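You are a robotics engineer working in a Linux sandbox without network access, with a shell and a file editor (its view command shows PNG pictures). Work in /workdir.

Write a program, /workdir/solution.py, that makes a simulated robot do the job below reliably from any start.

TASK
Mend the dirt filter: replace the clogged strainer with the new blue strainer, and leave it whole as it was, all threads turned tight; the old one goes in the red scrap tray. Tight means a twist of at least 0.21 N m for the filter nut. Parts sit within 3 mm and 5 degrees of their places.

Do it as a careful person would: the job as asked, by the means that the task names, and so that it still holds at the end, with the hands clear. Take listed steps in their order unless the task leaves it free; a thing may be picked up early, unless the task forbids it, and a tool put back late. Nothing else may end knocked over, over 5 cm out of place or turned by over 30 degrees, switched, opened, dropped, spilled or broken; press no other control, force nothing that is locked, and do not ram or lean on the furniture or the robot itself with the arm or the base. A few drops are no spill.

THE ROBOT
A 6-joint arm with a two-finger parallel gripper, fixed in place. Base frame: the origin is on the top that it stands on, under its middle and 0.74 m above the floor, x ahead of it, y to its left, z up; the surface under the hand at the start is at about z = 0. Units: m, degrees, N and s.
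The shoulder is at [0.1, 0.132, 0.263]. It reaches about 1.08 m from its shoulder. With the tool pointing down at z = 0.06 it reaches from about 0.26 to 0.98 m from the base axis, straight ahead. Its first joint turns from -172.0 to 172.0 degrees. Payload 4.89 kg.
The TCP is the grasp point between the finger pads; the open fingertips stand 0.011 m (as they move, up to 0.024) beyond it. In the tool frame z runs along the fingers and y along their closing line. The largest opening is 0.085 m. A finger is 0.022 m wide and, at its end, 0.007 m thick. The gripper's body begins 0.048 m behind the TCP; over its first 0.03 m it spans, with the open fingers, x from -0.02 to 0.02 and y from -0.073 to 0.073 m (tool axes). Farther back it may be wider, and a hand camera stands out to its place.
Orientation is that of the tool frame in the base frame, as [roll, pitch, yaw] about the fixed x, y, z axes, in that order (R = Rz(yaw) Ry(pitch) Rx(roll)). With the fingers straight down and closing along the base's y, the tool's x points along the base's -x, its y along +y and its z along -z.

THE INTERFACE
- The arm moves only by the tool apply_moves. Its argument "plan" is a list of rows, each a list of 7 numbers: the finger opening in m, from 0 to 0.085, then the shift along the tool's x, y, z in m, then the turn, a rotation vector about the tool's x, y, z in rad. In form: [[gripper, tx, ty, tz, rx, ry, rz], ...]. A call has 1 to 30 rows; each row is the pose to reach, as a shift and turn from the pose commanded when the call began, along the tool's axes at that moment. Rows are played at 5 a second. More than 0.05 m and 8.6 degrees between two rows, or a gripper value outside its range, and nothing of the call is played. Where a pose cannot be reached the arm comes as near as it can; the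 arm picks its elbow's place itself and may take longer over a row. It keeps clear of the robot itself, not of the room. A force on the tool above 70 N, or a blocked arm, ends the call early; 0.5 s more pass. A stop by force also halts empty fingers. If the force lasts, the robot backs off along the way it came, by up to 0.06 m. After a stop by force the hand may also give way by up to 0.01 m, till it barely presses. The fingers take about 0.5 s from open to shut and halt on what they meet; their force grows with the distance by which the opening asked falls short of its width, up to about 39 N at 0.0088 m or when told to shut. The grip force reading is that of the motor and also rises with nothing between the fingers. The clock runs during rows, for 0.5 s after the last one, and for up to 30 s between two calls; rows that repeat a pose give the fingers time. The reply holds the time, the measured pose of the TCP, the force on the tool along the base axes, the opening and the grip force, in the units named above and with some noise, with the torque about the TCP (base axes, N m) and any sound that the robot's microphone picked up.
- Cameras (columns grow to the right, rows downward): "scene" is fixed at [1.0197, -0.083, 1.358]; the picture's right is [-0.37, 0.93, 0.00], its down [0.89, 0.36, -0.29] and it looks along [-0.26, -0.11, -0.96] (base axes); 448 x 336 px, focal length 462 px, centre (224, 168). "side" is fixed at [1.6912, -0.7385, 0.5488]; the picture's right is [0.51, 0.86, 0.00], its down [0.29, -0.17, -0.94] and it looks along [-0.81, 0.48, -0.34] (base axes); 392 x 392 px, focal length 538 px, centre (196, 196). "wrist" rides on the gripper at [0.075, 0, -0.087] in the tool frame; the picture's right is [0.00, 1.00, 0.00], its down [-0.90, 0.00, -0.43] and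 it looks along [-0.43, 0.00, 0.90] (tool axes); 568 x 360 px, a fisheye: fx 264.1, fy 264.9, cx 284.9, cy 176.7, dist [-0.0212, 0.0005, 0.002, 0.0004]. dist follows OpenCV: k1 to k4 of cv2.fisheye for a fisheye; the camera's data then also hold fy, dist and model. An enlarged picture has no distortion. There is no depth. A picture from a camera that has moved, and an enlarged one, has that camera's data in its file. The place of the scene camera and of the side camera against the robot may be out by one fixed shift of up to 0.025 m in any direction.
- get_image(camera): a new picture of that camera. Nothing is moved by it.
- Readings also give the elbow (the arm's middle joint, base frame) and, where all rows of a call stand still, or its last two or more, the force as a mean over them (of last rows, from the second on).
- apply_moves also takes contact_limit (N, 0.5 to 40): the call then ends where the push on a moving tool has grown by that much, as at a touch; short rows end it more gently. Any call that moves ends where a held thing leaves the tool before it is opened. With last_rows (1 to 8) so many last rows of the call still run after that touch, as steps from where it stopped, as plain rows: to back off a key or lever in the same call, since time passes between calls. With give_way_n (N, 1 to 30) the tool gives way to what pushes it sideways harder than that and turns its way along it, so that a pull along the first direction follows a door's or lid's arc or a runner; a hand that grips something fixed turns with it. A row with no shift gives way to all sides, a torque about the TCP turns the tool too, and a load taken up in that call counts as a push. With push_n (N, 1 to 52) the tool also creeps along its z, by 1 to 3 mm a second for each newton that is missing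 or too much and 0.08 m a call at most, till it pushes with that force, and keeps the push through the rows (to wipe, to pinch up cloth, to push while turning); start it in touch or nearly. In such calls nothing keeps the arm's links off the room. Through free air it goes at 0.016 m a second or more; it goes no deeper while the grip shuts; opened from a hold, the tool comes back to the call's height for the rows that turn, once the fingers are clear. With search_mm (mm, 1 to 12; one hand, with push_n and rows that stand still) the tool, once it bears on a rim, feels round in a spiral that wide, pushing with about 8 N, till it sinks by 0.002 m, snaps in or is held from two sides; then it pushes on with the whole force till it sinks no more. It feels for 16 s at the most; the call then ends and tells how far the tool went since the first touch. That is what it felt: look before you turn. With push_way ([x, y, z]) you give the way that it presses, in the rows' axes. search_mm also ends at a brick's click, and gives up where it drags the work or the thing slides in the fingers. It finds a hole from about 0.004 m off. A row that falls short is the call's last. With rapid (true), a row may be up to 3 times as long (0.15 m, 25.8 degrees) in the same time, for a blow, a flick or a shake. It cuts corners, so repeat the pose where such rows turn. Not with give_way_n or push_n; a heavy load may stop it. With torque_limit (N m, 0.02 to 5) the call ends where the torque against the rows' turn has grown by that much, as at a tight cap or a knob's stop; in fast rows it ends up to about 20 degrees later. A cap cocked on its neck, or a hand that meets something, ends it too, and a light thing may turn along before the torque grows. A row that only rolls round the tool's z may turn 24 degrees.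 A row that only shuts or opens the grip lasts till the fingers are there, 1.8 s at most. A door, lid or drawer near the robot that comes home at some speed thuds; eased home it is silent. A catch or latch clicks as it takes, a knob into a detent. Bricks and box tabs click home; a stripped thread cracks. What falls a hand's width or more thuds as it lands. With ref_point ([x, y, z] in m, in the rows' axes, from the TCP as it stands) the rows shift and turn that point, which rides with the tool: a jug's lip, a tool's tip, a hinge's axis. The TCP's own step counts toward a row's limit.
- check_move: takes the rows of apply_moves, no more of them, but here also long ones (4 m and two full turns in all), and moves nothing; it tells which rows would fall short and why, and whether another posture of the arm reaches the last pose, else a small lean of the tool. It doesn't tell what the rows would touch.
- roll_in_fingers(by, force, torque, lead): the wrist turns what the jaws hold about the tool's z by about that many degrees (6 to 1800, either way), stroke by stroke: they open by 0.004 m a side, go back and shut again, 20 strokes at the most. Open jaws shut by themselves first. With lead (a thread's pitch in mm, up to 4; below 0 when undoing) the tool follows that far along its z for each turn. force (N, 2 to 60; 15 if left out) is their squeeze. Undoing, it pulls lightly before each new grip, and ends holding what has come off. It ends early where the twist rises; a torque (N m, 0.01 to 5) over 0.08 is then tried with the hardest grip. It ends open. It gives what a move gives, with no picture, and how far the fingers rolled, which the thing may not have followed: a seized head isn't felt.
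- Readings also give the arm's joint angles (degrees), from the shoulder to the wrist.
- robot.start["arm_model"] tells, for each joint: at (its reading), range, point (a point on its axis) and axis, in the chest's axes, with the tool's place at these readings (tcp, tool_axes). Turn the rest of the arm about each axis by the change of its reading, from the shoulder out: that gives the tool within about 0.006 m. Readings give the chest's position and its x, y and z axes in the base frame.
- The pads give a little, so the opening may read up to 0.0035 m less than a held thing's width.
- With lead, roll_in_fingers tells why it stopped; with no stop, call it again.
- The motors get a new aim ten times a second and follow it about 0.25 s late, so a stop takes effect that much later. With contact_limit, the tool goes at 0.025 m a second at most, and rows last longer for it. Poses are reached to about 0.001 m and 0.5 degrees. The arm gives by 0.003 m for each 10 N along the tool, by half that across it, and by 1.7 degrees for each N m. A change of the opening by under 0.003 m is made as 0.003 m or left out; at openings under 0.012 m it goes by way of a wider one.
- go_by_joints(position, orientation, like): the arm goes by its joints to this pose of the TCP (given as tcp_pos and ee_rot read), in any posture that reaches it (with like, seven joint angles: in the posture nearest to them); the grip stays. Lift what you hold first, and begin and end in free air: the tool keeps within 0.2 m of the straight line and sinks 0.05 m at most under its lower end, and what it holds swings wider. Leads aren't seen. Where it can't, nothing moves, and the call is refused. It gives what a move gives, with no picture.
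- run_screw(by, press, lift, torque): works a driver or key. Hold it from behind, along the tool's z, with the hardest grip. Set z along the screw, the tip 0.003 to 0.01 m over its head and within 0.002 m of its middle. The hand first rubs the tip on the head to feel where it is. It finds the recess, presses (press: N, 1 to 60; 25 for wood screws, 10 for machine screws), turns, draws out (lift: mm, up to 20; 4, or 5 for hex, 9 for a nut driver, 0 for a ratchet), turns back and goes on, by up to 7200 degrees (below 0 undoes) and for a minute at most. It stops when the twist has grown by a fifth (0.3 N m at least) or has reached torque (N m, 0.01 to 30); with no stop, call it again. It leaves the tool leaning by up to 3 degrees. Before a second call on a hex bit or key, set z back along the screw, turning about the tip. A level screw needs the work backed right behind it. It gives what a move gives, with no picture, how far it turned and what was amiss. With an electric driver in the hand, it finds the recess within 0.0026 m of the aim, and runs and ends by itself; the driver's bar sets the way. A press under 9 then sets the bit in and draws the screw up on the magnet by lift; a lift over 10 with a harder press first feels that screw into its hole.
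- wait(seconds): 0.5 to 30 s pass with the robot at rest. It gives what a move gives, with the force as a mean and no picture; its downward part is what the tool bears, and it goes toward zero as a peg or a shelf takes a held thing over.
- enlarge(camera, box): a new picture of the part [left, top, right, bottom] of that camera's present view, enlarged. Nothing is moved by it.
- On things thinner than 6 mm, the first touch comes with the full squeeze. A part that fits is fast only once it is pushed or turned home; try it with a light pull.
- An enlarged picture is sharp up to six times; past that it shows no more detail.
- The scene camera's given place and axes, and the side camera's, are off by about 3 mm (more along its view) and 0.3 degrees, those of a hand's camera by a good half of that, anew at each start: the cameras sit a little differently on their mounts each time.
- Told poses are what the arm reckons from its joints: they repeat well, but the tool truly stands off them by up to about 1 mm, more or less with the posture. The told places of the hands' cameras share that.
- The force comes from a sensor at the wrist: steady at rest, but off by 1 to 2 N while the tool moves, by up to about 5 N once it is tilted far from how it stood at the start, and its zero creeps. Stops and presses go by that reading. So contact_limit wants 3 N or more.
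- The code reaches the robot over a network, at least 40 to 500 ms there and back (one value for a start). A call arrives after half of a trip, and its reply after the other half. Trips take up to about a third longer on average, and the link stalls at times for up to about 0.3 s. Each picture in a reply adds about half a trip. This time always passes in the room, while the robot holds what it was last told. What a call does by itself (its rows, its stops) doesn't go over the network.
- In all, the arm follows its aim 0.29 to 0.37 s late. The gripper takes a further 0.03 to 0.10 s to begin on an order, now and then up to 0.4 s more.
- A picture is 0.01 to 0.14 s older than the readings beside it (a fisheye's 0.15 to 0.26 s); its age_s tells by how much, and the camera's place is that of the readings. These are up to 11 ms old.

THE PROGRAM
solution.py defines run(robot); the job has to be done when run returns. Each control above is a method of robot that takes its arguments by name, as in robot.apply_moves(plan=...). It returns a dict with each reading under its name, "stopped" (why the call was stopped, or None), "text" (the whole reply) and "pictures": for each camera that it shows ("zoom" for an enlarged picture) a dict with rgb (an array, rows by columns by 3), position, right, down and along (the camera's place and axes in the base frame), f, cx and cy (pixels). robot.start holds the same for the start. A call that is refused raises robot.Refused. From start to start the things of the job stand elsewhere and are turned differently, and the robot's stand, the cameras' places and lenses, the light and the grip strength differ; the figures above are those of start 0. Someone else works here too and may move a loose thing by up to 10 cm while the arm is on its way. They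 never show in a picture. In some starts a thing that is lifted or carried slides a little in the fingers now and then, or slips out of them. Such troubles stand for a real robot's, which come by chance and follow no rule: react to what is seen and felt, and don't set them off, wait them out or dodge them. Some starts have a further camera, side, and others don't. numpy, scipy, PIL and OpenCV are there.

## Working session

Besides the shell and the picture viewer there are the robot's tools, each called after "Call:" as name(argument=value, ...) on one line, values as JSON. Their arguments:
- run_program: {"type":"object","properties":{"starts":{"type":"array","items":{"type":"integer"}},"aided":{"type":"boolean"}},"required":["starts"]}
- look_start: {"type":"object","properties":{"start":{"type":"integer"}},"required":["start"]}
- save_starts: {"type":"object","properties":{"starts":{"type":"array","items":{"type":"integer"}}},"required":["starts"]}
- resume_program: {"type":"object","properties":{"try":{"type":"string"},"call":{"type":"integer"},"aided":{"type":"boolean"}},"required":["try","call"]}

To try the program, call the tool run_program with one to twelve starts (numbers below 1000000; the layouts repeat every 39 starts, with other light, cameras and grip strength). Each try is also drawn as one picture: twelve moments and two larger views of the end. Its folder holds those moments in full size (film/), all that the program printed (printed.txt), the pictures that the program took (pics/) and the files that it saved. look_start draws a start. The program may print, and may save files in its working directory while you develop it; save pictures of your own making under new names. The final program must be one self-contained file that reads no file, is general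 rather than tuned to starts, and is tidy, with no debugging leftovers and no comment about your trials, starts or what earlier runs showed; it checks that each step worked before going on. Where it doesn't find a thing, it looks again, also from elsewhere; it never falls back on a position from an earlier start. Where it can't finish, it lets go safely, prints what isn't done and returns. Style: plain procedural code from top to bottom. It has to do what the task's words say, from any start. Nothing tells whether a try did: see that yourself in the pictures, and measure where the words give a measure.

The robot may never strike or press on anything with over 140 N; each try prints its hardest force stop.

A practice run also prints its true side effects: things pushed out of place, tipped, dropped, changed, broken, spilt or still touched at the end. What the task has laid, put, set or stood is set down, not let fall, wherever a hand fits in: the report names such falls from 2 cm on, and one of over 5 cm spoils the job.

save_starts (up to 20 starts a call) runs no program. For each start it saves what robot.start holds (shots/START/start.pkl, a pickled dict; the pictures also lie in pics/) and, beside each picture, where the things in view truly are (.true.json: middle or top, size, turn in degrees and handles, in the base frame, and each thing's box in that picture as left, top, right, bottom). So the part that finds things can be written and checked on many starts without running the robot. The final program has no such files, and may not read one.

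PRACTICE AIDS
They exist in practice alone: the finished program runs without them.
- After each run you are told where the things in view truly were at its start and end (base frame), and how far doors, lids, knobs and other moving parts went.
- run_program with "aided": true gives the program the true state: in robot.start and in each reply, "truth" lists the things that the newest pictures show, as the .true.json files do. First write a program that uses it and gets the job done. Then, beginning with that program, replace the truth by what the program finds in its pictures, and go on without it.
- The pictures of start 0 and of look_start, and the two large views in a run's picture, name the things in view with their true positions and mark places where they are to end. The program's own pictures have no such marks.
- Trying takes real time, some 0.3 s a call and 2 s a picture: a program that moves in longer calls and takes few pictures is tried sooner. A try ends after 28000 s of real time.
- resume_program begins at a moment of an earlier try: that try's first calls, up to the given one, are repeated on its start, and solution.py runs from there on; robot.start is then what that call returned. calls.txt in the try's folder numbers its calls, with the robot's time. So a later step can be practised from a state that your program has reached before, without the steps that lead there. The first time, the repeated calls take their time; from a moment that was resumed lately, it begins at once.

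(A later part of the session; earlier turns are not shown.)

View /workdir/runs/038_start37/film.png

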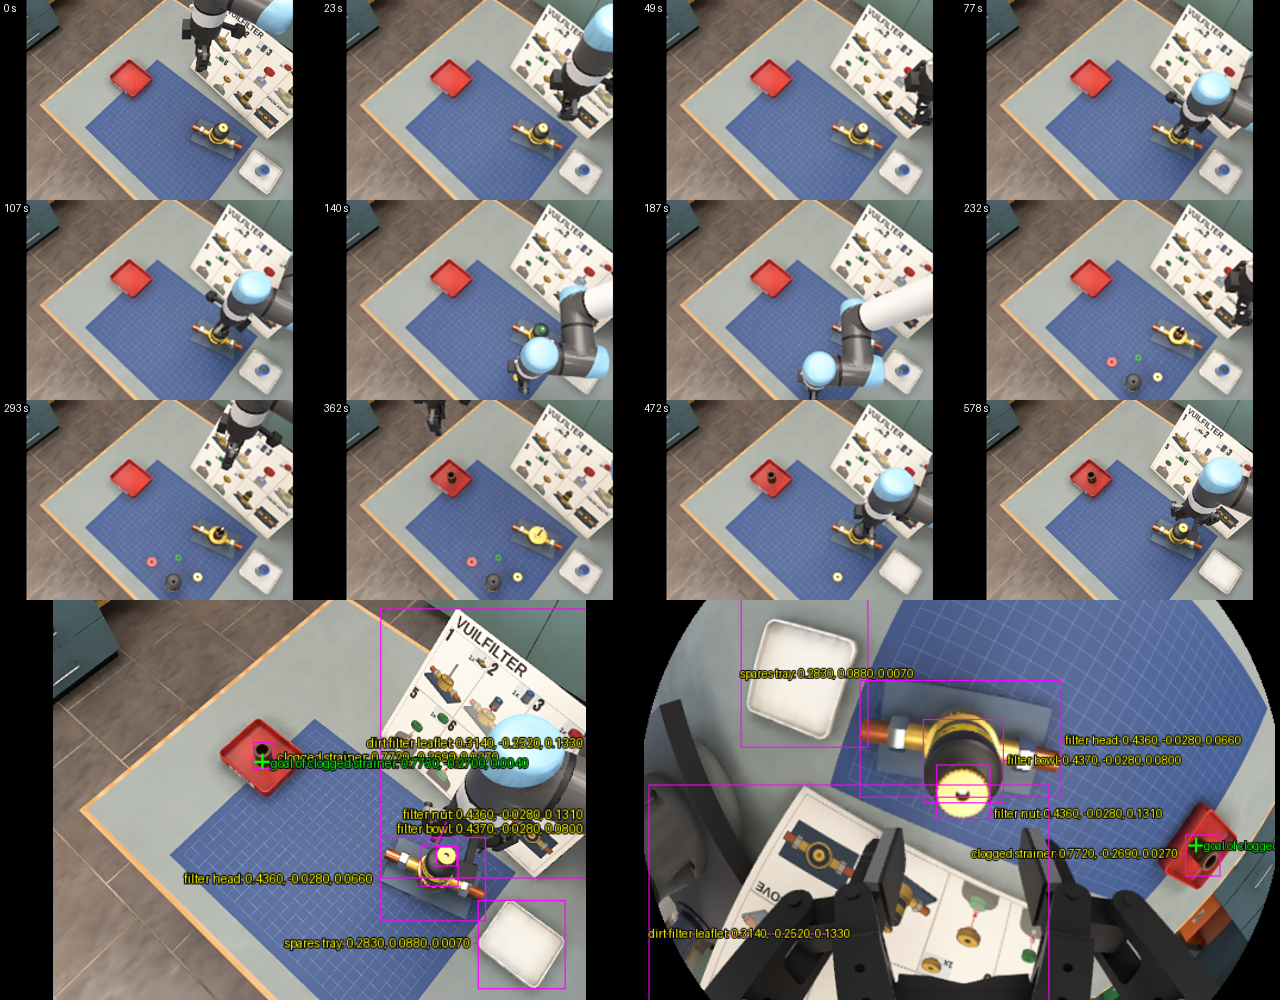

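```bash
cd /workdir && cmp solution.py dev/solution_038.py && echo same; ls runs/038_start37 | head; cat runs/038_start37/printed.txt
```

```text
same
calls.txt
film
film.png
pics
printed.txt
solution.py
Not done: putting on the nut, and all that comes after it (the nut is tight but does not sit in its place).
```

```bash
cd /workdir && cat dev/p1_model.py dev/p2_vision.py
```

```text
"""Replace the clogged strainer of the dirt filter and put the filter together again.

From the bottom up, the stud of the filter head carries the strainer, the ring magnet, the
bowl, the seal collar and the nut. The parts come off one by one and wait on the mat, the
clogged strainer goes in the scrap tray, and the stack is rebuilt on the blue strainer.
Lengths are in m and heights count from the bench top.
"""
from types import SimpleNamespace

import cv2
import numpy as np
from scipy.ndimage import gaussian_filter1d, map_coordinates
from scipy.optimize import least_squares
from scipy.spatial.transform import Rotation

UP = np.array([0.0, 0.0, 1.0])
STUD_TOP = 0.132
PITCH = 0.00125
TIGHT = 0.30            # N m that count as tight, well over the 0.21 asked for
FULL_TWIST = 0.38       # N m at which the tightening ends
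STROKE_END = 160.0      # degrees of the last joint, either way
SEARCH_Z = 0.36         # the hand passes over the leaflet
TRAVEL_Z = 0.19         # the empty hand passes over the filter
NEAR_FILTER = 0.13      # within this of the stud the hand cannot come down freely
LEANS = np.radians([-30, -15, 0, 15, 30, 45, 55])  # at these the camera and the wrist stay off the bench

# hole, rim: radii of the top face, whose rim is bevelled. skirt: depth of the lower outline.
# seat: height of the foot in the filter. meets: height of the foot where the close fit begins.
# hold: height of the TCP over the foot in a grip. squeeze: how far the jaws aim under the width.
# profile: radius and height of the corners. reversible: both ends look alike.
# colour: that of the top face. tint: that of any side, in shade too.
STRAINER = dict(
    hole=0.01245, rim=0.01786, bevel=0.0006, skirt=None, height=0.046, width=0.035,
    seat=0.046, meets=0.053, hold=0.048, squeeze=0.005,
    profile=[(0.018, 0.0), (0.018, 0.046)], reversible=True)
PARTS = {
    "nut": SimpleNamespace(
        hole=0.0042, rim=0.0153, bevel=0.0005, skirt=None, height=0.016, width=0.031,
        seat=0.123, meets=STUD_TOP, hold=0.0255, squeeze=0.0065,
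        profile=[(0.0075, 0.0), (0.0155, 0.0068), (0.0155, 0.015)], reversible=False,
        colour="brass", tint="dark brass"),
    "seal collar": SimpleNamespace(
        hole=0.00454, rim=0.01246, bevel=0.0006, skirt=0.0084, height=0.009, width=0.025,
        seat=0.114, meets=STUD_TOP, hold=0.0255, squeeze=0.0065,
        profile=[(0.0124, 0.0002), (0.0124, 0.0088)], reversible=True,
        colour="green", tint="green"),
    "bowl": SimpleNamespace(
        hole=0.00454, rim=0.0261, bevel=0.00257, skirt=None, height=0.068, width=0.0545,
        seat=0.046, meets=0.068, hold=0.062, squeeze=0.0065,
        profile=[(0.0275, 0.0), (0.0275, 0.061), (0.0261, 0.0654), (0.02, 0.0675)], reversible=False,
        colour="black", tint="black"),
    "ring magnet": SimpleNamespace(
        hole=0.00454, rim=0.01795, bevel=0.0006, skirt=0.0114, height=0.012, width=0.035,
        seat=0.092, meets=STUD_TOP, hold=0.0265, squeeze=0.0065,
        profile=[(0.018, 0.0002), (0.018, 0.0118)], reversible=True,
        colour="red", tint="dark red"),
    "clogged strainer": SimpleNamespace(**STRAINER, colour="brown", tint="dark brown"),
    "blue strainer": SimpleNamespace(**STRAINER, colour="blue", tint="blue"),
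}

# Hue (degrees), saturation and value, each from .. to.
COLOURS = {
    "mat": ((208, 242), (0.21, 0.72), (0.15, 1.0)),
    "brass": ((30, 80), (0.10, 0.90), (0.36, 1.0)),
    "dark brass": ((22, 85), (0.18, 1.0), (0.05, 1.0)),
    "yellow": ((35, 70), (0.45, 1.0), (0.35, 1.0)),
    "green": ((100, 170), (0.27, 1.0), (0.10, 1.0)),
    "black": ((0, 360), (0.0, 0.42), (0.0, 0.58)),
    "red": ((345, 375), (0.40, 1.0), (0.18, 1.0)),
    "dark red": ((335, 375), (0.40, 1.0), (0.08, 1.0)),
    "brown": ((10, 52), (0.18, 0.85), (0.08, 0.80)),
    "dark brown": ((0, 55), (0.15, 0.90), (0.05, 0.80)),
    "blue": ((205, 240), (0.27, 1.0), (0.15, 1.0)),
    "white": ((0, 360), (0.0, 0.20), (0.62, 1.0)),
}


class Mishap(Exception):
    """A step did not work and may be tried again."""


class Unfinished(Exception):
    """The job cannot be finished."""


# ---------------------------------------------------------------- pictures

def point(xy, z):
    return np.array([xy[0], xy[1], z], float)


def distance(a, b):
    """Level distance between two places."""
    return float(np.hypot(a[0] - b[0], a[1] - b[1]))


def unit(vectors):
    return vectors / np.maximum(np.linalg.norm(vectors, axis=-1, keepdims=True), 1e-9)


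def heading(angle):
    return np.array([np.cos(angle), np.sin(angle)])


def camera_axes(cam):
    return np.column_stack([cam["right"], cam["down"], cam["along"]])


def remounted(cam, mount):
    """The camera, shifted (m) and turned (rad) along its own axes by the six numbers of mount."""
    axes = camera_axes(cam)
    right, down, along = (axes @ Rotation.from_rotvec(mount[3:]).as_matrix()).T
    return dict(cam, position=cam["position"] + axes @ mount[:3], right=right, down=down, along=along)


def project(cam, points):
    """Pixel columns and rows of points of the base frame."""
    x, y, z = np.moveaxis((points - cam["position"]) @ camera_axes(cam), -1, 0)
    if cam.get("model") == "fisheye":
        off_axis = np.maximum(np.hypot(x, y), 1e-9)
        angle = np.arctan2(off_axis, z)
        scale = angle * np.polyval([*cam["dist"][::-1], 1.0], angle ** 2) / off_axis
    else:
        scale = 1.0 / np.maximum(z, 1e-6)
    return cam["cx"] + cam["f"] * x * scale, cam["cy"] + cam.get("fy", cam["f"]) * y * scale


def top_view(cam, middle, half, cell):
    """The picture laid out on the level plane through middle: colours, and each cell's place."""
    steps = np.arange(-round(half / cell), round(half / cell) + 1) * cell
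    x, y = np.meshgrid(middle[0] + steps, middle[1] + steps)
    places = np.dstack([x, y, np.full_like(x, middle[2])])
    u, v = project(cam, places)
    return cv2.remap(cam["rgb"], u.astype(np.float32), v.astype(np.float32), cv2.INTER_LINEAR), places


def coloured(rgb, colour):
    hue, saturation, value = cv2.split(cv2.cvtColor(rgb.astype(np.float32) / 255, cv2.COLOR_RGB2HSV))
    (h0, h1), (s0, s1), (v0, v1) = COLOURS[colour]
    return (((hue - h0) % 360 <= h1 - h0) & (saturation >= s0) & (saturation <= s1)
            & (value > v0) & (value <= v1))


def blobs(mask):
    """The connected patches of a mask, the largest first."""
    _, labels, stats, _ = cv2.connectedComponentsWithStats(mask.astype(np.uint8))
    return [labels == i + 1 for i in np.argsort(-stats[1:, cv2.CC_STAT_AREA])[:40]]


def hull(mask):
    corners = cv2.convexHull(cv2.findNonZero(mask.astype(np.uint8)))
    return cv2.fillConvexPoly(np.zeros(mask.shape, np.uint8), corners, 1) > 0


def depth_inside(mask, cell):
    """How far each cell lies inside the mask."""
    padded = np.pad(mask, 1).astype(np.uint8)
    return cv2.distanceTransform(padded, cv2.DIST_L2, 5)[1:-1, 1:-1] * cell


def ring_candidates(part, cam, around, spread, count):
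    """Likely middles of an upright part's top face, within spread of around and at its height."""
    drop = cam["position"][2] - around[2]
    cell = max(0.0003, 0.7 * drop / cam["f"], spread / 200)
    margin = int((part.rim + 0.003) / cell) + 2
    rgb, places = top_view(cam, around, spread + margin * cell, cell)
    shade = cv2.GaussianBlur(np.log(rgb.astype(np.float32) + 20), (0, 0), 1.0)
    dx, dy = cv2.Sobel(shade, -1, 1, 0) / 8, cv2.Sobel(shade, -1, 0, 1) / 8
    size = len(rgb) - 2 * margin
    inner = np.s_[margin:-margin, margin:-margin]
    shrink = drop / (drop + part.bevel)
    rim_shift = (cam["position"] - around)[:2] * (1 - shrink)
    score = np.zeros((size, size), np.float32)
    for angle in np.arange(20) * np.pi / 20:
        way = heading(angle)
        edge = np.minimum(np.linalg.norm(dx * way[0] + dy * way[1], axis=2), 0.08)
        for offset in (part.hole * way, -part.hole * way,
                       rim_shift + part.rim * shrink * way, rim_shift - part.rim * shrink * way):
            column, row = margin + np.rint(offset / cell).astype(int)
            score += edge[row:row + size, column:column + size]
    radius = np.hypot(*np.meshgrid(*[np.arange(-margin, margin + 1) * cell] * 2))
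    face = ((radius > part.hole + 0.001) & (radius < part.rim - 0.001)).astype(np.float32)
    glare = (rgb.min(axis=2) > 215) & (part.colour == "brass")
    share = cv2.filter2D((coloured(rgb, part.colour) | glare).astype(np.float32), -1, face / face.sum())[inner]
    score *= share * (share > 0.35)
    found = []
    while len(found) < count and score.max() > 0:
        best = places[inner][np.unravel_index(score.argmax(), score.shape)]
        found.append(best)
        score[np.linalg.norm(places[inner] - best, axis=2) < part.rim] = 0
    return found


def ring_outline(part, cam, top, axis, on_stud):
    """Samples of a part's visible circles: radius, depth under the top, outward way and kind."""
    away = top - cam["position"]
    away = unit(away - axis * (away @ axis))
    angle = np.linspace(-np.pi, np.pi, 72, endpoint=False)
    ways = np.outer(np.cos(angle), away) + np.outer(np.sin(angle), np.cross(axis, away))
    circles = [(part.hole, 0.0, np.abs(angle) <= np.pi, True),
               (part.rim, part.bevel, np.abs(angle) <= (np.pi if part.colour == "black" else 1.5), False)]
    if part.skirt:
        circles.append((part.rim, part.skirt, np.abs(angle) > 2.1, False))
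    samples = [(radius, depth, ways[i], is_hole) for radius, depth, seen, is_hole in circles
               for i in np.flatnonzero(seen)
               if not (on_stud and np.cos(angle[i]) > -0.3 and abs(np.sin(angle[i])) * radius < 0.0052)]
    return [np.array(column) for column in zip(*samples)]


def fit_ring(part, cam, top, on_stud=False, may_lean=False):
    """Fit a part's circles to the picture's edges, starting upright with the top face at top.

    Gives the top's middle, the part's axis and the share of the outline that was found.
    """
    shade = np.log(cam["rgb"].astype(np.float32) + 20)
    eye = cam["position"]
    start = np.array([*top * 1000, 0.0, 0.0])
    slack = np.array([50, 50, 8] + [12 if may_lean else 0.05] * 2)
    rough = 2.5 if part.colour == "brass" else 1.0

    def pose(q):
        return q[:3] / 1000, Rotation.from_rotvec(np.radians([q[3], q[4], 0])).apply(UP)

    q = start
    for window in (0.002, 0.0012, 0.0008, 0.0006):
        top, axis = pose(q)
        radius, depth, ways, is_hole = ring_outline(part, cam, top, axis, on_stud)
        offsets = np.arange(-1, 1.001, 0.00004 / window) * window
        widths = np.where(is_hole, 1.0, min(rough, 0.002 / window))
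        spokes = (top - depth[:, None, None] * axis
                  + (radius[:, None] + np.outer(widths, offsets))[..., None] * ways[:, None])
        u, v = project(cam, spokes)
        profile = np.dstack([map_coordinates(shade[..., k], [v, u], order=1, mode="nearest") for k in range(3)])
        slope = gaussian_filter1d(profile, 3, axis=1, order=1, mode="nearest")
        if part.colour != "black":
            slope[~is_hole] -= 0.8 * slope[~is_hole].mean(axis=2, keepdims=True)
        strength = np.linalg.norm(slope, axis=2) * (0.7 + 0.3 * np.cos(offsets / window * np.pi / 2))
        peak = strength.argmax(axis=1)
        rows = np.arange(len(peak))
        clear = (strength[rows, peak] > 0.008) & (peak > 2) & (peak < len(offsets) - 3)
        rays = spokes[rows, peak] - eye
        tolerance = np.where(is_hole, 0.00012, 0.00012 * rough)

        def misses(q):
            top, axis = pose(q)
            middles = top - depth[:, None] * axis
            hits = eye + rays * (((middles - eye) @ axis) / (rays @ axis))[:, None]
            return (np.linalg.norm(hits - middles, axis=1) - radius) / tolerance

        q = least_squares(lambda q: np.concatenate([misses(q)[clear], (q - start) / slack]), q,
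                          loss="cauchy", f_scale=window / 0.0006, max_nfev=20).x
    found = clear & (np.abs(misses(q)) < 2)
    shares = [found[~is_hole].mean()] + ([found[is_hole].mean()] if is_hole.sum() > 30 else [])
    top, axis = pose(q)
    return SimpleNamespace(top=top, axis=axis, quality=float(np.mean(shares)))


def measure_ring(part, cam, around, spread, rises=(0.0,), on_stud=False, may_lean=False):
    """The part's top face near around, tried at several heights along the line of sight; or None."""
    sight = around - cam["position"]
    fits = []
    for rise in rises:
        for top in ring_candidates(part, cam, around + sight * rise / sight[2], spread, 1):
            fits.append(fit_ring(part, cam, top, on_stud, may_lean))
        if fits and fits[-1].quality > 0.85:
            break
    best = max(fits, key=lambda fit: fit.quality, default=None)
    return best if best and best.quality > 0.6 else None


def new_patches(part, cam, before):
    """Places where a thing of the part's size and tint has turned up since an earlier picture."""
    cell = 0.0025
    size = part.width / cell
    middle = point(cam["position"] + 0.3 * cam["along"], part.width / 2)
    rgb, places = top_view(cam, middle, 0.55, cell)
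    old, _ = top_view(before, middle, 0.55, cell)
    shared = cv2.erode(np.minimum(rgb, old).max(axis=2), None, iterations=3) > 0
    old = old * np.float32(np.median(rgb[shared] / np.maximum(old[shared], 1), axis=0))  # the exposure may differ
    change = np.maximum(rgb - cv2.dilate(old, None), cv2.erode(old, None) - rgb).clip(0)
    new = shared * np.minimum(np.linalg.norm(change, axis=2) / 40, 1)
    patch, tinted = (cv2.GaussianBlur(mask, (0, 0), 0.4 * size) for mask in (new, new * coloured(rgb, part.tint)))
    score = (patch - cv2.GaussianBlur(new, (0, 0), size)) * np.minimum(3 * tinted / (patch + 0.01), 1)
    found = []
    while score.max() > 0.08:
        found.append(places[np.unravel_index(score.argmax(), score.shape)])
        score[np.linalg.norm(places - found[-1], axis=2) < 0.05] = 0
    return found


def farthest(part, axes, ways):
    """From a part's middle to its farthest point along each way, for each lie of its axis."""
    along = (ways * axes).sum(axis=-1, keepdims=True)
    across = ways - along * axes
    radius, height = np.subtract(part.profile, [0, part.height / 2]).T
    corner = (radius * np.linalg.norm(across, axis=-1, keepdims=True) + height * along).argmax(axis=-1)[..., None]
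    return radius[corner] * unit(across) + height[corner] * axes


def outline_match(part, cam, middles, axes, band):
    """For each pose of a part, the share of its outline that has its tint inside and an edge across."""
    sight = middles.mean(axis=0) - cam["position"]
    picture = np.dstack([np.log(cam["rgb"].astype(np.float32) + 20), coloured(cam["rgb"], part.tint)])
    picture = cv2.GaussianBlur(picture, (0, 0), 0.4 * band * cam["f"] / np.linalg.norm(sight))
    ways = Rotation.from_rotvec(np.outer(np.arange(36) * np.pi / 18, unit(sight))).apply(
        unit(np.cross(sight, [1, 0, 0])))
    outline = middles[:, None] + farthest(part, axes[:, None], ways)
    core, inside, outside = (
        cv2.remap(picture, *np.float32(project(cam, outline + side * ways)), cv2.INTER_LINEAR,
                  borderMode=cv2.BORDER_REPLICATE) for side in (-band - 0.06 * part.height, -band, band))
    tinted = np.maximum(core, inside)[..., 3]  # the very edge of a glossy part takes on the colour round it
    return (tinted * np.tanh(np.linalg.norm((inside - outside)[..., :3], axis=2) / 0.4)).mean(axis=1)


def fit_body(part, cams, around):
    """Fit a part in any pose to pictures, by keeping the best of ever finer random changes."""
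    random = np.random.default_rng(0)
    axes = random.normal(size=(150, 3))
    axes[:60, 2] = 0
    axes[60:70] = [UP, -UP] * 5
    axes, middles = unit(axes), np.tile(around, (len(axes), 1))
    stray = 0.015
    for band in np.geomspace(0.005, 0.0008, 14):
        count = len(axes)
        changes = random.normal(size=(2, count, 4500 // count, 3))
        changes[:, :, 0] = 0
        middles, axes = middles[:, None] + stray * changes[0], unit(axes[:, None] + 0.06 * changes[1])
        match = np.mean([outline_match(part, cam, middles.reshape(-1, 3), axes.reshape(-1, 3), band)
                         for cam in cams], axis=0).reshape(count, -1)
        kept = np.argsort(-match.max(axis=1))[:int(0.85 * count)]
        best = kept, match.argmax(axis=1)[kept]
        middles, axes = middles[best], axes[best]
        stray = max(0.6 * stray, 0.5 * band)
    return SimpleNamespace(middle=middles[0], axis=axes[0], quality=float(match.max()))
```

```bash
cd /workdir && cat dev/p3_motion.py dev/p4_find.py
```

```text
# ---------------------------------------------------------------- moving

def note(bot, reply):
    """Keep the readings of a reply."""
    bot.reply = reply
    bot.tcp = np.array(reply["tcp_pos"], float)
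    bot.axes = Rotation.from_euler("xyz", reply["ee_rot"], degrees=True).as_matrix()
    bot.roll = reply["joint angles"][-1]


def pointing_down(yaw, lean=0.0):
    """Tool axes with the fingers down, the camera towards yaw and the wrist leaning away from it (rad)."""
    return Rotation.from_euler("xyz", [np.pi, -lean, yaw]).as_matrix()


def yaw_of(axes):
    return np.arctan2(axes[0, 1], -axes[1, 1])


def inward_yaw(place):
    """The yaw that has the camera on the robot's side of a place."""
    return np.arctan2(place[1], place[0]) + np.pi


def within_reach(bot, place, z):
    """The point at height z nearest to a place that the TCP reaches with the hand down."""
    radius = max(distance(place, bot.column), 1e-6)
    allowed = np.clip(radius, 0.3 if z > 0.25 else 0.1, 0.91 - 0.6 * z ** 2)
    return point(bot.column + (place[:2] - bot.column) * allowed / radius, z)


def play(bot, rows, **limits):
    """Play rows and tell whether the call was stopped. A part lost on the way is a mishap."""
    aim = bot.aim + bot.aim_axes @ rows[-1][1:4]
    aim_axes = bot.aim_axes @ Rotation.from_rotvec(rows[-1][4:]).as_matrix()
    note(bot, bot.robot.apply_moves(plan=[[float(x) for x in row] for row in rows], **limits))
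    bot.gap = rows[-1][0]
    # Rows count from the commanded pose, so that is kept, and drawn towards the measured one.
    miss, skew = bot.tcp - aim, Rotation.from_matrix(bot.axes @ aim_axes.T).as_rotvec()
    share = 1.0 if bot.reply["stopped"] or np.linalg.norm(miss) > 0.003 or np.linalg.norm(skew) > 0.03 else 0.25
    bot.aim, bot.aim_axes = aim + share * miss, Rotation.from_rotvec(share * skew).as_matrix() @ aim_axes
    if bot.held and bot.reply["finger_gap"] < bot.gap + 0.0015:
        name, bot.held = bot.held, None
        bot.places[name] = point(bot.tcp, 0.0)
        raise Mishap(f"the {name} slipped out of the fingers")
    return bool(bot.reply["stopped"])


def way_to(bot, target, axes):
    """The shift and turn, along the tool's axes, from the commanded pose to another."""
    return np.append(bot.aim_axes.T @ (target - bot.aim), Rotation.from_matrix(bot.aim_axes.T @ axes).as_rotvec())


def can_reach(bot, target, axes):
    """Whether the arm gets from here to over a pose and down to it."""
    plan = [[bot.gap, *map(float, way_to(bot, place, axes))] for place in (point(target, TRAVEL_Z), target)]
    return "would fall short" not in bot.robot.check_move(plan=plan)["text"]


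def move(bot, target, axes=None, gap=None, step=0.04, contact=None):
    """Move the TCP along a straight line. With contact (N), tell whether it touched on the way."""
    axes = bot.aim_axes if axes is None else axes
    gap = bot.gap if gap is None else gap
    limits = {"contact_limit": contact} if contact else {}
    for _ in range(6):  # a long way takes several calls
        way = way_to(bot, target, axes)
        count = int(max(np.linalg.norm(way[:3]) / step, np.degrees(np.linalg.norm(way[3:])) / 8.3)) + 1
        if play(bot, [[gap, *way * k / count] for k in range(1, min(count, 30) + 1)], **limits):
            if contact:
                return True
            raise Mishap("a move was stopped: " + bot.reply["stopped"])
        if count <= 30:
            break
    return False


def rise(bot, z):
    if bot.tcp[2] < z - 0.002:
        move(bot, point(bot.aim, z), step=0.03)


def swing_round(bot, target, axes, z):
    """Go to a pose by way of a wide arc, where the elbow clears the robot's stand, and come in at height z."""
    for turn in (0, -30, 30):  # first stretch the arm out, about the way it points
        stretch = 0.55 - distance(bot.tcp, bot.column)
        if stretch > 0.06:
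            move(bot, bot.aim + point(stretch * heading(np.radians(bot.reply["joint angles"][0] + turn)), 0.0))
    arc = [point(bot.column + 0.55 * unit(place[:2] - bot.column), max(bot.tcp[2], z))
           for place in np.linspace(bot.tcp, target, 3)]
    for place in (*arc, point(arc[-1], z), point(target, z), target):
        move(bot, place, axes)


def travel(bot, target, axes, gap=None):
    """Go over the filter and the parts to a pose in free air. To a high one, the arm comes as near as it can."""
    overhang = bot.tcp[2] - held_foot(bot)[2] + 0.012 if bot.held else 0.0
    clear_z = max(TRAVEL_Z, STUD_TOP + overhang)
    far = distance(bot.tcp, target) > 0.01
    if far:
        rise(bot, clear_z)
    face(bot, yaw_of(axes) - inward_yaw(target) + inward_yaw(bot.tcp))
    if far and target[2] < bot.tcp[2] - 0.005:
        move(bot, within_reach(bot, target, bot.tcp[2]), axes, gap)
    move(bot, target, axes, gap)
    high = target[2] > 0.28
    if distance(bot.tcp, target) > (0.12 if high else 0.01) and distance(bot.tcp, bot.column) < 0.55:
        swing_round(bot, target, axes, max(clear_z, target[2]))
    if not high and np.linalg.norm(bot.tcp - target) > 0.01:
        raise Mishap("the arm does not get to its place")


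def fly(bot, place):
    """Go high over a place, where the hand passes over everything; empty fingers open."""
    if bot.tcp[2] < SEARCH_Z - 0.01:
        move(bot, within_reach(bot, bot.tcp, SEARCH_Z))
    travel(bot, within_reach(bot, place, SEARCH_Z), pointing_down(inward_yaw(place)), None if bot.held else 0.085)


def roll_rows(gap, degrees, start=(0, 0, 0), shift=(0, 0, 0), pivot=(0, 0, 0), pace=23.5):
    """Rows that roll the tool about the line through pivot while it shifts on from start."""
    count = int(abs(degrees) / pace) + 1
    rows = []
    for share in np.arange(1, count + 1) / count:
        turn = np.radians(degrees) * share * UP
        swing = pivot - Rotation.from_rotvec(turn).apply(pivot)
        rows.append([gap, *(start + share * np.array(shift) + swing), *turn])
    return rows


def roll_to(bot, roll):
    """Roll the hand in free air till its last joint reads roll."""
    if bot.axes[2, 2] > -0.99:
        move(bot, bot.aim, pointing_down(yaw_of(bot.axes)))
    if play(bot, roll_rows(bot.gap, roll - bot.roll)):
        raise Mishap("a roll of the hand was stopped: " + bot.reply["stopped"])


def face(bot, yaw):
    """Roll the hand to a yaw that lies far off, the way round that keeps its last joint in range."""
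    roll = (bot.roll - np.degrees(yaw - yaw_of(bot.aim_axes)) + 180) % 360 - 180
    if abs(roll - bot.roll) > 40:
        roll_to(bot, np.clip(roll, -STROKE_END, STROKE_END))


def set_jaws(bot, gap):
    play(bot, [[gap, 0, 0, 0, 0, 0, 0]])


def close_on(bot, name, width=None):
    """Grip a part and check by the opening that it is between the pads."""
    part = PARTS[name]
    width, opening = width or part.width, bot.gap
    set_jaws(bot, width - part.squeeze)
    if abs(bot.reply["finger_gap"] - width) > 0.003:
        set_jaws(bot, max(opening, width + 0.012))
        raise Mishap(f"the fingers did not close on the {name}")
    bot.held = name
    axis = bot.aim_axes.T @ UP
    bot.grasp = SimpleNamespace(top=(part.height - part.hold) * axis, axis=axis)


def let_go(bot):
    """Open the fingers round the held part, and keep where it was left."""
    name = bot.held
    bot.places[name] = held_foot(bot)
    bot.held = None
    set_jaws(bot, min(bot.gap + 0.022, 0.085))


def held_foot(bot):
    """The middle of the held part's foot in the base frame."""
    return bot.tcp + bot.axes @ (bot.grasp.top - PARTS[bot.held].height * bot.grasp.axis)


def pose_for(bot, foot, yaw):
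    """The TCP's place and axes that have the held part upright with its foot at foot."""
    axes = pointing_down(yaw)
    axes = Rotation.align_vectors([UP], [axes @ bot.grasp.axis])[0].as_matrix() @ axes
    return foot - axes @ (bot.grasp.top - PARTS[bot.held].height * bot.grasp.axis), axes


# ---------------------------------------------------------------- finding things

def wide_look(bot):
    note(bot, bot.robot.wait(seconds=0.5))  # the picture is older than the readings beside it
    return remounted(bot.robot.get_image(camera="wrist")["pictures"]["wrist"], bot.mount)


def close_look(bot, middle, half):
    """An enlarged wrist picture of what lies within half of a point."""
    note(bot, bot.robot.wait(seconds=0.5))
    lens = bot.lens
    right, down, along = (bot.axes @ camera_axes(lens)).T
    cam = dict(lens, position=bot.tcp + bot.axes @ lens["position"], right=right, down=down, along=along)
    u, v = project(cam, middle + half * np.array([[1, 0, 0], [-1, 0, 0], [0, 1, 0], [0, -1, 0], [0, 0, -0.5]]))
    rows, columns = lens["rgb"].shape[:2]
    side = int(np.clip(1.1 * max(np.ptp(u), np.ptp(v)), 60, rows - 40))
    left = int(np.clip((u.min() + u.max() - side) / 2, 0, columns - side))
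    top = int(np.clip((v.min() + v.max() - side) / 2, 0, rows - side))
    reply = bot.robot.enlarge(camera="wrist", box=[left, top, left + side, top + side])
    return remounted(reply["pictures"]["zoom"], bot.mount)


def see_part(bot, name, foot, spread=0.008, rises=(0.0,), on_stud=False):
    """Look closely for an upright part with its foot near foot; gives its foot, or None."""
    part = PARTS[name]
    top = foot + part.height * UP
    fit = measure_ring(part, close_look(bot, top, part.rim + spread + 0.004), top, spread, rises, on_stud)
    return fit.top - part.height * UP if fit and fit.quality > 0.73 else None


def read_scene(cam):
    """Rough places of the mat, the filter, the scrap tray and the blue strainer, where they show."""
    cell = 0.004
    seen = {}
    rgb, places = top_view(cam, np.zeros(3), 1.15, cell)
    mats = blobs(cv2.medianBlur(coloured(rgb, "mat").astype(np.uint8), 5))
    if not mats:
        return seen
    mat = hull(mats[0])
    seen["mat"] = places[mat].mean(axis=0)
    off_mat = depth_inside(~mat, cell)
    near_mat = off_mat < 0.3

    def at_height(mask, z):
        sight = places[mask].mean(axis=0) - cam["position"]
        return cam["position"] + sight * (1 - z / cam["position"][2])

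    brass = coloured(rgb, "yellow") & (depth_inside(mat, cell) > 0.02)
    if brass.sum() * cell ** 2 > 0.0003:
        seen["filter"] = at_height(brass, 0.07)
    reds = blobs(coloured(rgb, "red") & near_mat)
    if reds and reds[0].sum() * cell ** 2 > 0.004:
        seen["scrap tray"] = at_height(hull(reds[0]), 0.015)
    white = cv2.blur(coloured(rgb, "white").astype(np.float32), (21, 21))
    bluish = coloured(rgb, "blue") & near_mat & (off_mat > 0.012)
    blues = [blob for blob in blobs(cv2.dilate(bluish.astype(np.uint8), None))
             if 0.001 < blob.sum() * cell ** 2 < 0.003 and white[blob].mean() > 0.25]
    if blues:
        best = max(blues, key=lambda blob: blob.sum() * white[blob].mean())
        seen["blue strainer"] = at_height(best, 0.045)
    return seen


def hint(bot, thing):
    """Where the scene camera has seen a thing, or sees it now; None if it does not."""
    if thing not in bot.hints:
        bot.hints = {**read_scene(bot.robot.get_image(camera="scene")["pictures"]["scene"]), **bot.hints}
    return bot.hints[thing] + bot.scene_shift if thing in bot.hints else None


def viewpoints(first, middle, radius):
    """Places to look from: the likeliest one, if there is one, then a ring round middle."""
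    ring = [middle[:2] + radius * heading(inward_yaw(middle) + k * np.pi / 3) for k in range(6)]
    return ([] if first is None else [first]) + ring


def look_down_from(bot, place):
    fly(bot, place)
    return wide_look(bot)


def spot_upright(bot, name, cam, around):
    """Look closer at what may be an upright part in a wide picture; gives its foot, or None."""
    part = PARTS[name]
    for top in ring_candidates(part, cam, around + part.height * UP, 0.22, 4):
        foot = see_part(bot, name, top - part.height * UP, 0.012, (0.0, 0.008))
        if foot is not None and abs(foot[2] - around[2]) < 0.016:
            return foot
    return None


def find_filter(bot):
    """Find the nut on the filter, first in the scene picture and then from above."""
    bot.hints = read_scene(bot.robot.start["pictures"]["scene"])
    middle = bot.hints.get("mat", bot.tcp)
    for place in viewpoints(bot.hints.get("filter", middle), middle, 0.2):
        foot = spot_upright(bot, "nut", look_down_from(bot, place), point(place, PARTS["nut"].seat))
        if foot is not None:
            break
    else:
        raise Unfinished("the filter was not found")
    bot.stud = foot[:2]
    bot.yaw = inward_yaw(foot)
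    if "filter" in bot.hints and distance(foot, bot.hints["filter"]) < 0.05:
        bot.scene_shift = point(foot - bot.hints["filter"], 0.0)


def calibrate(bot):
    """See the nut from several sides, and solve for the stud's place and the camera's true mount."""
    nut = PARTS["nut"]
    top_z = nut.seat + nut.height
    glare = 1.006  # the bright nut looks that much larger against the dark bowl
    views = []
    for z, roll in ((0.27, None), (0.175, None), (0.175, -110.0), (0.175, 70.0), (0.175, STROKE_END)):
        if roll is None:
            travel(bot, point(bot.stud, z), pointing_down(bot.yaw), gap=0.07)
        else:
            roll_to(bot, roll)
        top = point(bot.stud, top_z)
        cam = close_look(bot, top, nut.rim + 0.012)
        fit = measure_ring(nut, cam, top, 0.01, (0.0, 0.004, -0.004))
        if fit:
            views.append((cam, glare * camera_axes(cam).T @ (fit.top - cam["position"])))
    if len(views) < 4:
        raise Mishap("the nut was not seen well enough")

    def misses(q):
        out = [q[:3] / 0.002, q[3:6] / 0.0035, [(q[8] - top_z) / 0.0005]]
        for cam, seen in views:
            cam = remounted(cam, q[:6])
            miss = camera_axes(cam).T @ (q[6:] - cam["position"]) - seen
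            range_ = np.linalg.norm(seen)
            along = miss @ seen / range_
            out += [(miss - along * seen / range_) / 0.00015, [along / (0.03 * range_ ** 2)]]
        return np.concatenate(out)

    result = least_squares(misses, [0, 0, 0, 0, 0, 0, *bot.stud, top_z], x_scale=0.001, loss="soft_l1")
    if np.abs(result.fun[7:]).max() > 6:
        raise Mishap("the views of the nut do not agree")
    bot.mount += result.x[:6]
    bot.stud = result.x[6:8]
    for name in ("nut", "seal collar", "bowl", "ring magnet", "clogged strainer"):
        bot.places[name] = point(bot.stud, PARTS[name].seat)


def survey(bot):
    """Take pictures of the bench as it is, against which a part that goes astray will show."""
    inward, left = heading(bot.yaw), heading(bot.yaw - np.pi / 2)
    places = [bot.stud + offset for offset in (0.2 * -inward, 0.15 * left, 0.12 * inward)]
    return [(place, look_down_from(bot, place)) for place in places]


def free_spot(bot):
    """A place on the mat near the filter, with room round it."""
    cell = 0.003
    away = -heading(bot.yaw)
    left = heading(bot.yaw - np.pi / 2)
    for offset in (0.05 * away, 0.1 * left, 0.18 * away):
        travel(bot, within_reach(bot, bot.stud + offset, 0.3), pointing_down(bot.yaw), gap=0.085)
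        rgb, places = top_view(wide_look(bot), point(bot.stud, 0.0), 0.45, cell)
        room = depth_inside(cv2.medianBlur(coloured(rgb, "mat").astype(np.uint8), 5), cell)
        for place in bot.places.values():
            room = np.minimum(room, np.linalg.norm(places[..., :2] - place[:2], axis=2) - 0.02)
        offsets = places[..., :2] - bot.stud
        from_filter = np.linalg.norm(offsets, axis=2)
        radius = np.linalg.norm(places[..., :2] - bot.column, axis=2)
        usable = (from_filter > 0.16) & (radius > 0.3) & (radius < 0.82)
        # The forearm passes on the right of the hand, so the left is the roomier side.
        cost = from_filter - 0.85 * offsets @ left + 8 * np.maximum(0.075 - room, 0)
        cost[~usable | (room < 0.055)] = np.inf
        if np.isfinite(cost.min()):
            return places[np.unravel_index(cost.argmin(), cost.shape)]
    raise Unfinished("there is no free place on the mat")


def see_scrap_tray(cam, around):
    """A point well inside the scrap tray, if a wrist picture shows the tray; else None."""
    cell = 0.002
    rgb, places = top_view(cam, point(around, 0.02), 0.3, cell)
    reds = blobs(coloured(rgb, "red"))
    if not reds or reds[0].sum() * cell ** 2 < 0.005:
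        return None
    room = depth_inside(hull(reds[0]), cell)
    if room.max() < 0.04:
        return None
    return point(places[room > room.max() - 0.01].mean(axis=0), 0.004)


def find_scrap_tray(bot):
    """Look for the scrap tray from above, first where the scene camera has it."""
    first = hint(bot, "scrap tray")
    for place in viewpoints(first, bot.hints.get("mat", bot.stud), 0.3):
        seen = see_scrap_tray(look_down_from(bot, place), place)
        if seen is not None:
            return seen
    raise Unfinished("the scrap tray was not found")


def see_on_stud(bot, name, rises=(0.0,)):
    """The foot of a part on the stud, or None. One that fits the stud closely shows if the filter has shifted."""
    part = PARTS[name]
    foot = see_part(bot, name, point(bot.stud, part.seat), 0.008, rises, on_stud=name != "nut")
    if foot is not None and part.hole < 0.005 and foot[2] < part.seat + 0.0025 and distance(foot, bot.stud) > 0.0013:
        bot.stud = foot[:2]
    return foot


def is_seated(bot, name):
    """Whether a part sits in its place on the stud, as seen from above it."""
    part = PARTS[name]
    travel(bot, point(bot.stud, 0.175), pointing_down(yaw_of(bot.aim_axes)), gap=part.width + 0.02)
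    foot = see_on_stud(bot, name)
    return foot is not None and distance(foot, bot.stud) < 0.002 and abs(foot[2] - part.seat) < 0.0025


def grip_axes(bot, name, foot):
    """Tool axes for gripping an upright part: straight down, or leaning where the arm would meet its stand."""
    target = foot + (PARTS[name].hold - 0.01) * UP
    if can_reach(bot, target, pointing_down(bot.yaw)):
        return pointing_down(bot.yaw)
    travel(bot, point(bot.stud, TRAVEL_Z), pointing_down(bot.yaw))
    for lean in np.radians([0, 12, 24, 36, 45]):
        for turn in np.radians([60, 30, 0, 90, -30]):
            axes = pointing_down(inward_yaw(foot) + turn, lean)
            if can_reach(bot, target, axes):
                return axes
    raise Unfinished(f"the {name} is out of reach")


def is_on_stud(bot, place):
    return distance(place, bot.stud) < 0.01


def nearest_other(bot, name, place):
    """How far a place is from the nearest of the other parts."""
    return min(distance(place, other_place) for other, other_place in bot.places.items() if other != name)


def is_crowded(bot, name, place):
    """Whether the filter or another part is too near a place for the usual grip."""
    return not is_on_stud(bot, place) and (distance(place, bot.stud) < NEAR_FILTER
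                                           or nearest_other(bot, name, place) < 0.06)


def see_in_place(bot, name):
    """The foot of a part, if it stands upright and free at its last known place; else None."""
    part = PARTS[name]
    foot = bot.places[name]
    if is_on_stud(bot, foot):
        travel(bot, point(bot.stud, 0.175), pointing_down(bot.yaw), gap=part.width + 0.024)
        return see_on_stud(bot, name, np.arange(0, part.meets - part.seat + 0.004, 0.006))
    if is_crowded(bot, name, foot):
        return None
    look_z = max(0.105, foot[2] + part.height + 0.05)
    travel(bot, point(foot, look_z), grip_axes(bot, name, foot), gap=part.width + 0.024)
    foot = see_part(bot, name, foot, 0.012, (0.0, 0.005))
    return foot if foot is not None and -0.004 < foot[2] < 0.008 else None  # a nut on its head seems sunk


def see_body(bot, name, around, least):
    """Look from three sides at what may be a part in any pose; gives its middle and axis, or None."""
    part = PARTS[name]
    cams = []
    for side in (0.0, 0.15, -0.15):
        fly(bot, around[:2] + side * heading(inward_yaw(around) + np.pi / 2))
        cams.append(close_look(bot, around, 0.06))
        body = fit_body(part, cams, around)
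        if body.quality < least + (0.0 if part.height > 0.04 else 0.12) + (0.0 if side else 0.08):
            return None
    lowest = body.middle[2] + farthest(part, body.axis, -UP)[2]
    if distance(body.middle, bot.stud) < 0.06:  # the filter head itself can pass for a part
        return body if lowest > part.seat - 0.008 or abs(lowest) < 0.004 or body.quality > 0.8 else None
    return body if -0.012 < lowest < 0.02 and nearest_other(bot, name, body.middle) > 0.018 else None


def standing(part, foot):
    return SimpleNamespace(middle=foot + part.height / 2 * UP, axis=UP)


def likely_places(bot, name):
    """Where a part may have got to: what is new since the survey, one picture after another, and the stud."""
    part = PARTS[name]
    others = np.array([standing(PARTS[other], foot).middle for other, foot in bot.places.items() if other != name])
    doubtful = []
    for place, before in sorted(bot.survey, key=lambda view: distance(view[0], bot.places[name])):
        cam = look_down_from(bot, place)
        eye = cam["position"]
        for patch in new_patches(part, cam, before)[:5]:
            if np.linalg.norm(np.cross(others - eye, unit(patch - eye)), axis=1).min() > 0.04:
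                yield patch
            else:  # another part stands in that line of sight
                doubtful.append(patch)
    yield standing(part, point(bot.stud, part.seat)).middle
    yield from doubtful


def search_fallen(bot, name):
    """Look at the likely places for a part in any pose; gives its middle and axis, or None."""
    for least in (0.6, 0.48):  # it may still be rolling the first time, or lie half hidden
        examined = []
        for around in likely_places(bot, name):
            if all(np.linalg.norm(around - other) > 0.02 for other in examined):
                examined.append(around)
                body = see_body(bot, name, around, least)
                if body:
                    return body
    return None


def search_upright(bot, name, places):
    """Look from over each of the places for a part that stands; gives its middle and axis, or None."""
    for place in places:
        foot = spot_upright(bot, name, look_down_from(bot, place), point(place, 0.0))
        if foot is not None:
            return standing(PARTS[name], foot)
    return None


def search(bot, name):
    """Look for a part near where it should be, then for where it may have fallen, then all round."""
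    last = bot.places.get(name)
    places = viewpoints(hint(bot, name) if last is None else last, bot.stud, 0.27)
    body = search_upright(bot, name, places[:1])
    if not body and last is not None:
        body = search_fallen(bot, name)
    body = body or search_upright(bot, name, places[1:])
    if not body:
        raise Unfinished(f"the {name} was not found")
    return body


def check_grasp(bot):
    """Measure how the held part lies in the hand, and tell whether that is squarely enough."""
    part = PARTS[bot.held]
    top = bot.tcp + bot.axes @ bot.grasp.top
    fit = measure_ring(part, close_look(bot, top, part.rim + 0.012), top, 0.008,
                       (0.0, -0.004, -0.008, -0.012, 0.004), may_lean=bot.axes[2, 2] < -0.87)
    if fit is None:
        return False
    top, axis = bot.axes.T @ (fit.top - bot.tcp), bot.axes.T @ fit.axis
    lean = np.degrees(np.linalg.norm(axis - bot.grasp.axis))
    bot.grasp = SimpleNamespace(top=top, axis=axis if lean > 1.5 else bot.grasp.axis)
    sunk = -top @ axis - (part.hold - part.height)
    aside = np.linalg.norm(np.cross(top, axis))
    return lean < 3 and aside < 0.003 and sunk < 0.25 * part.height
```

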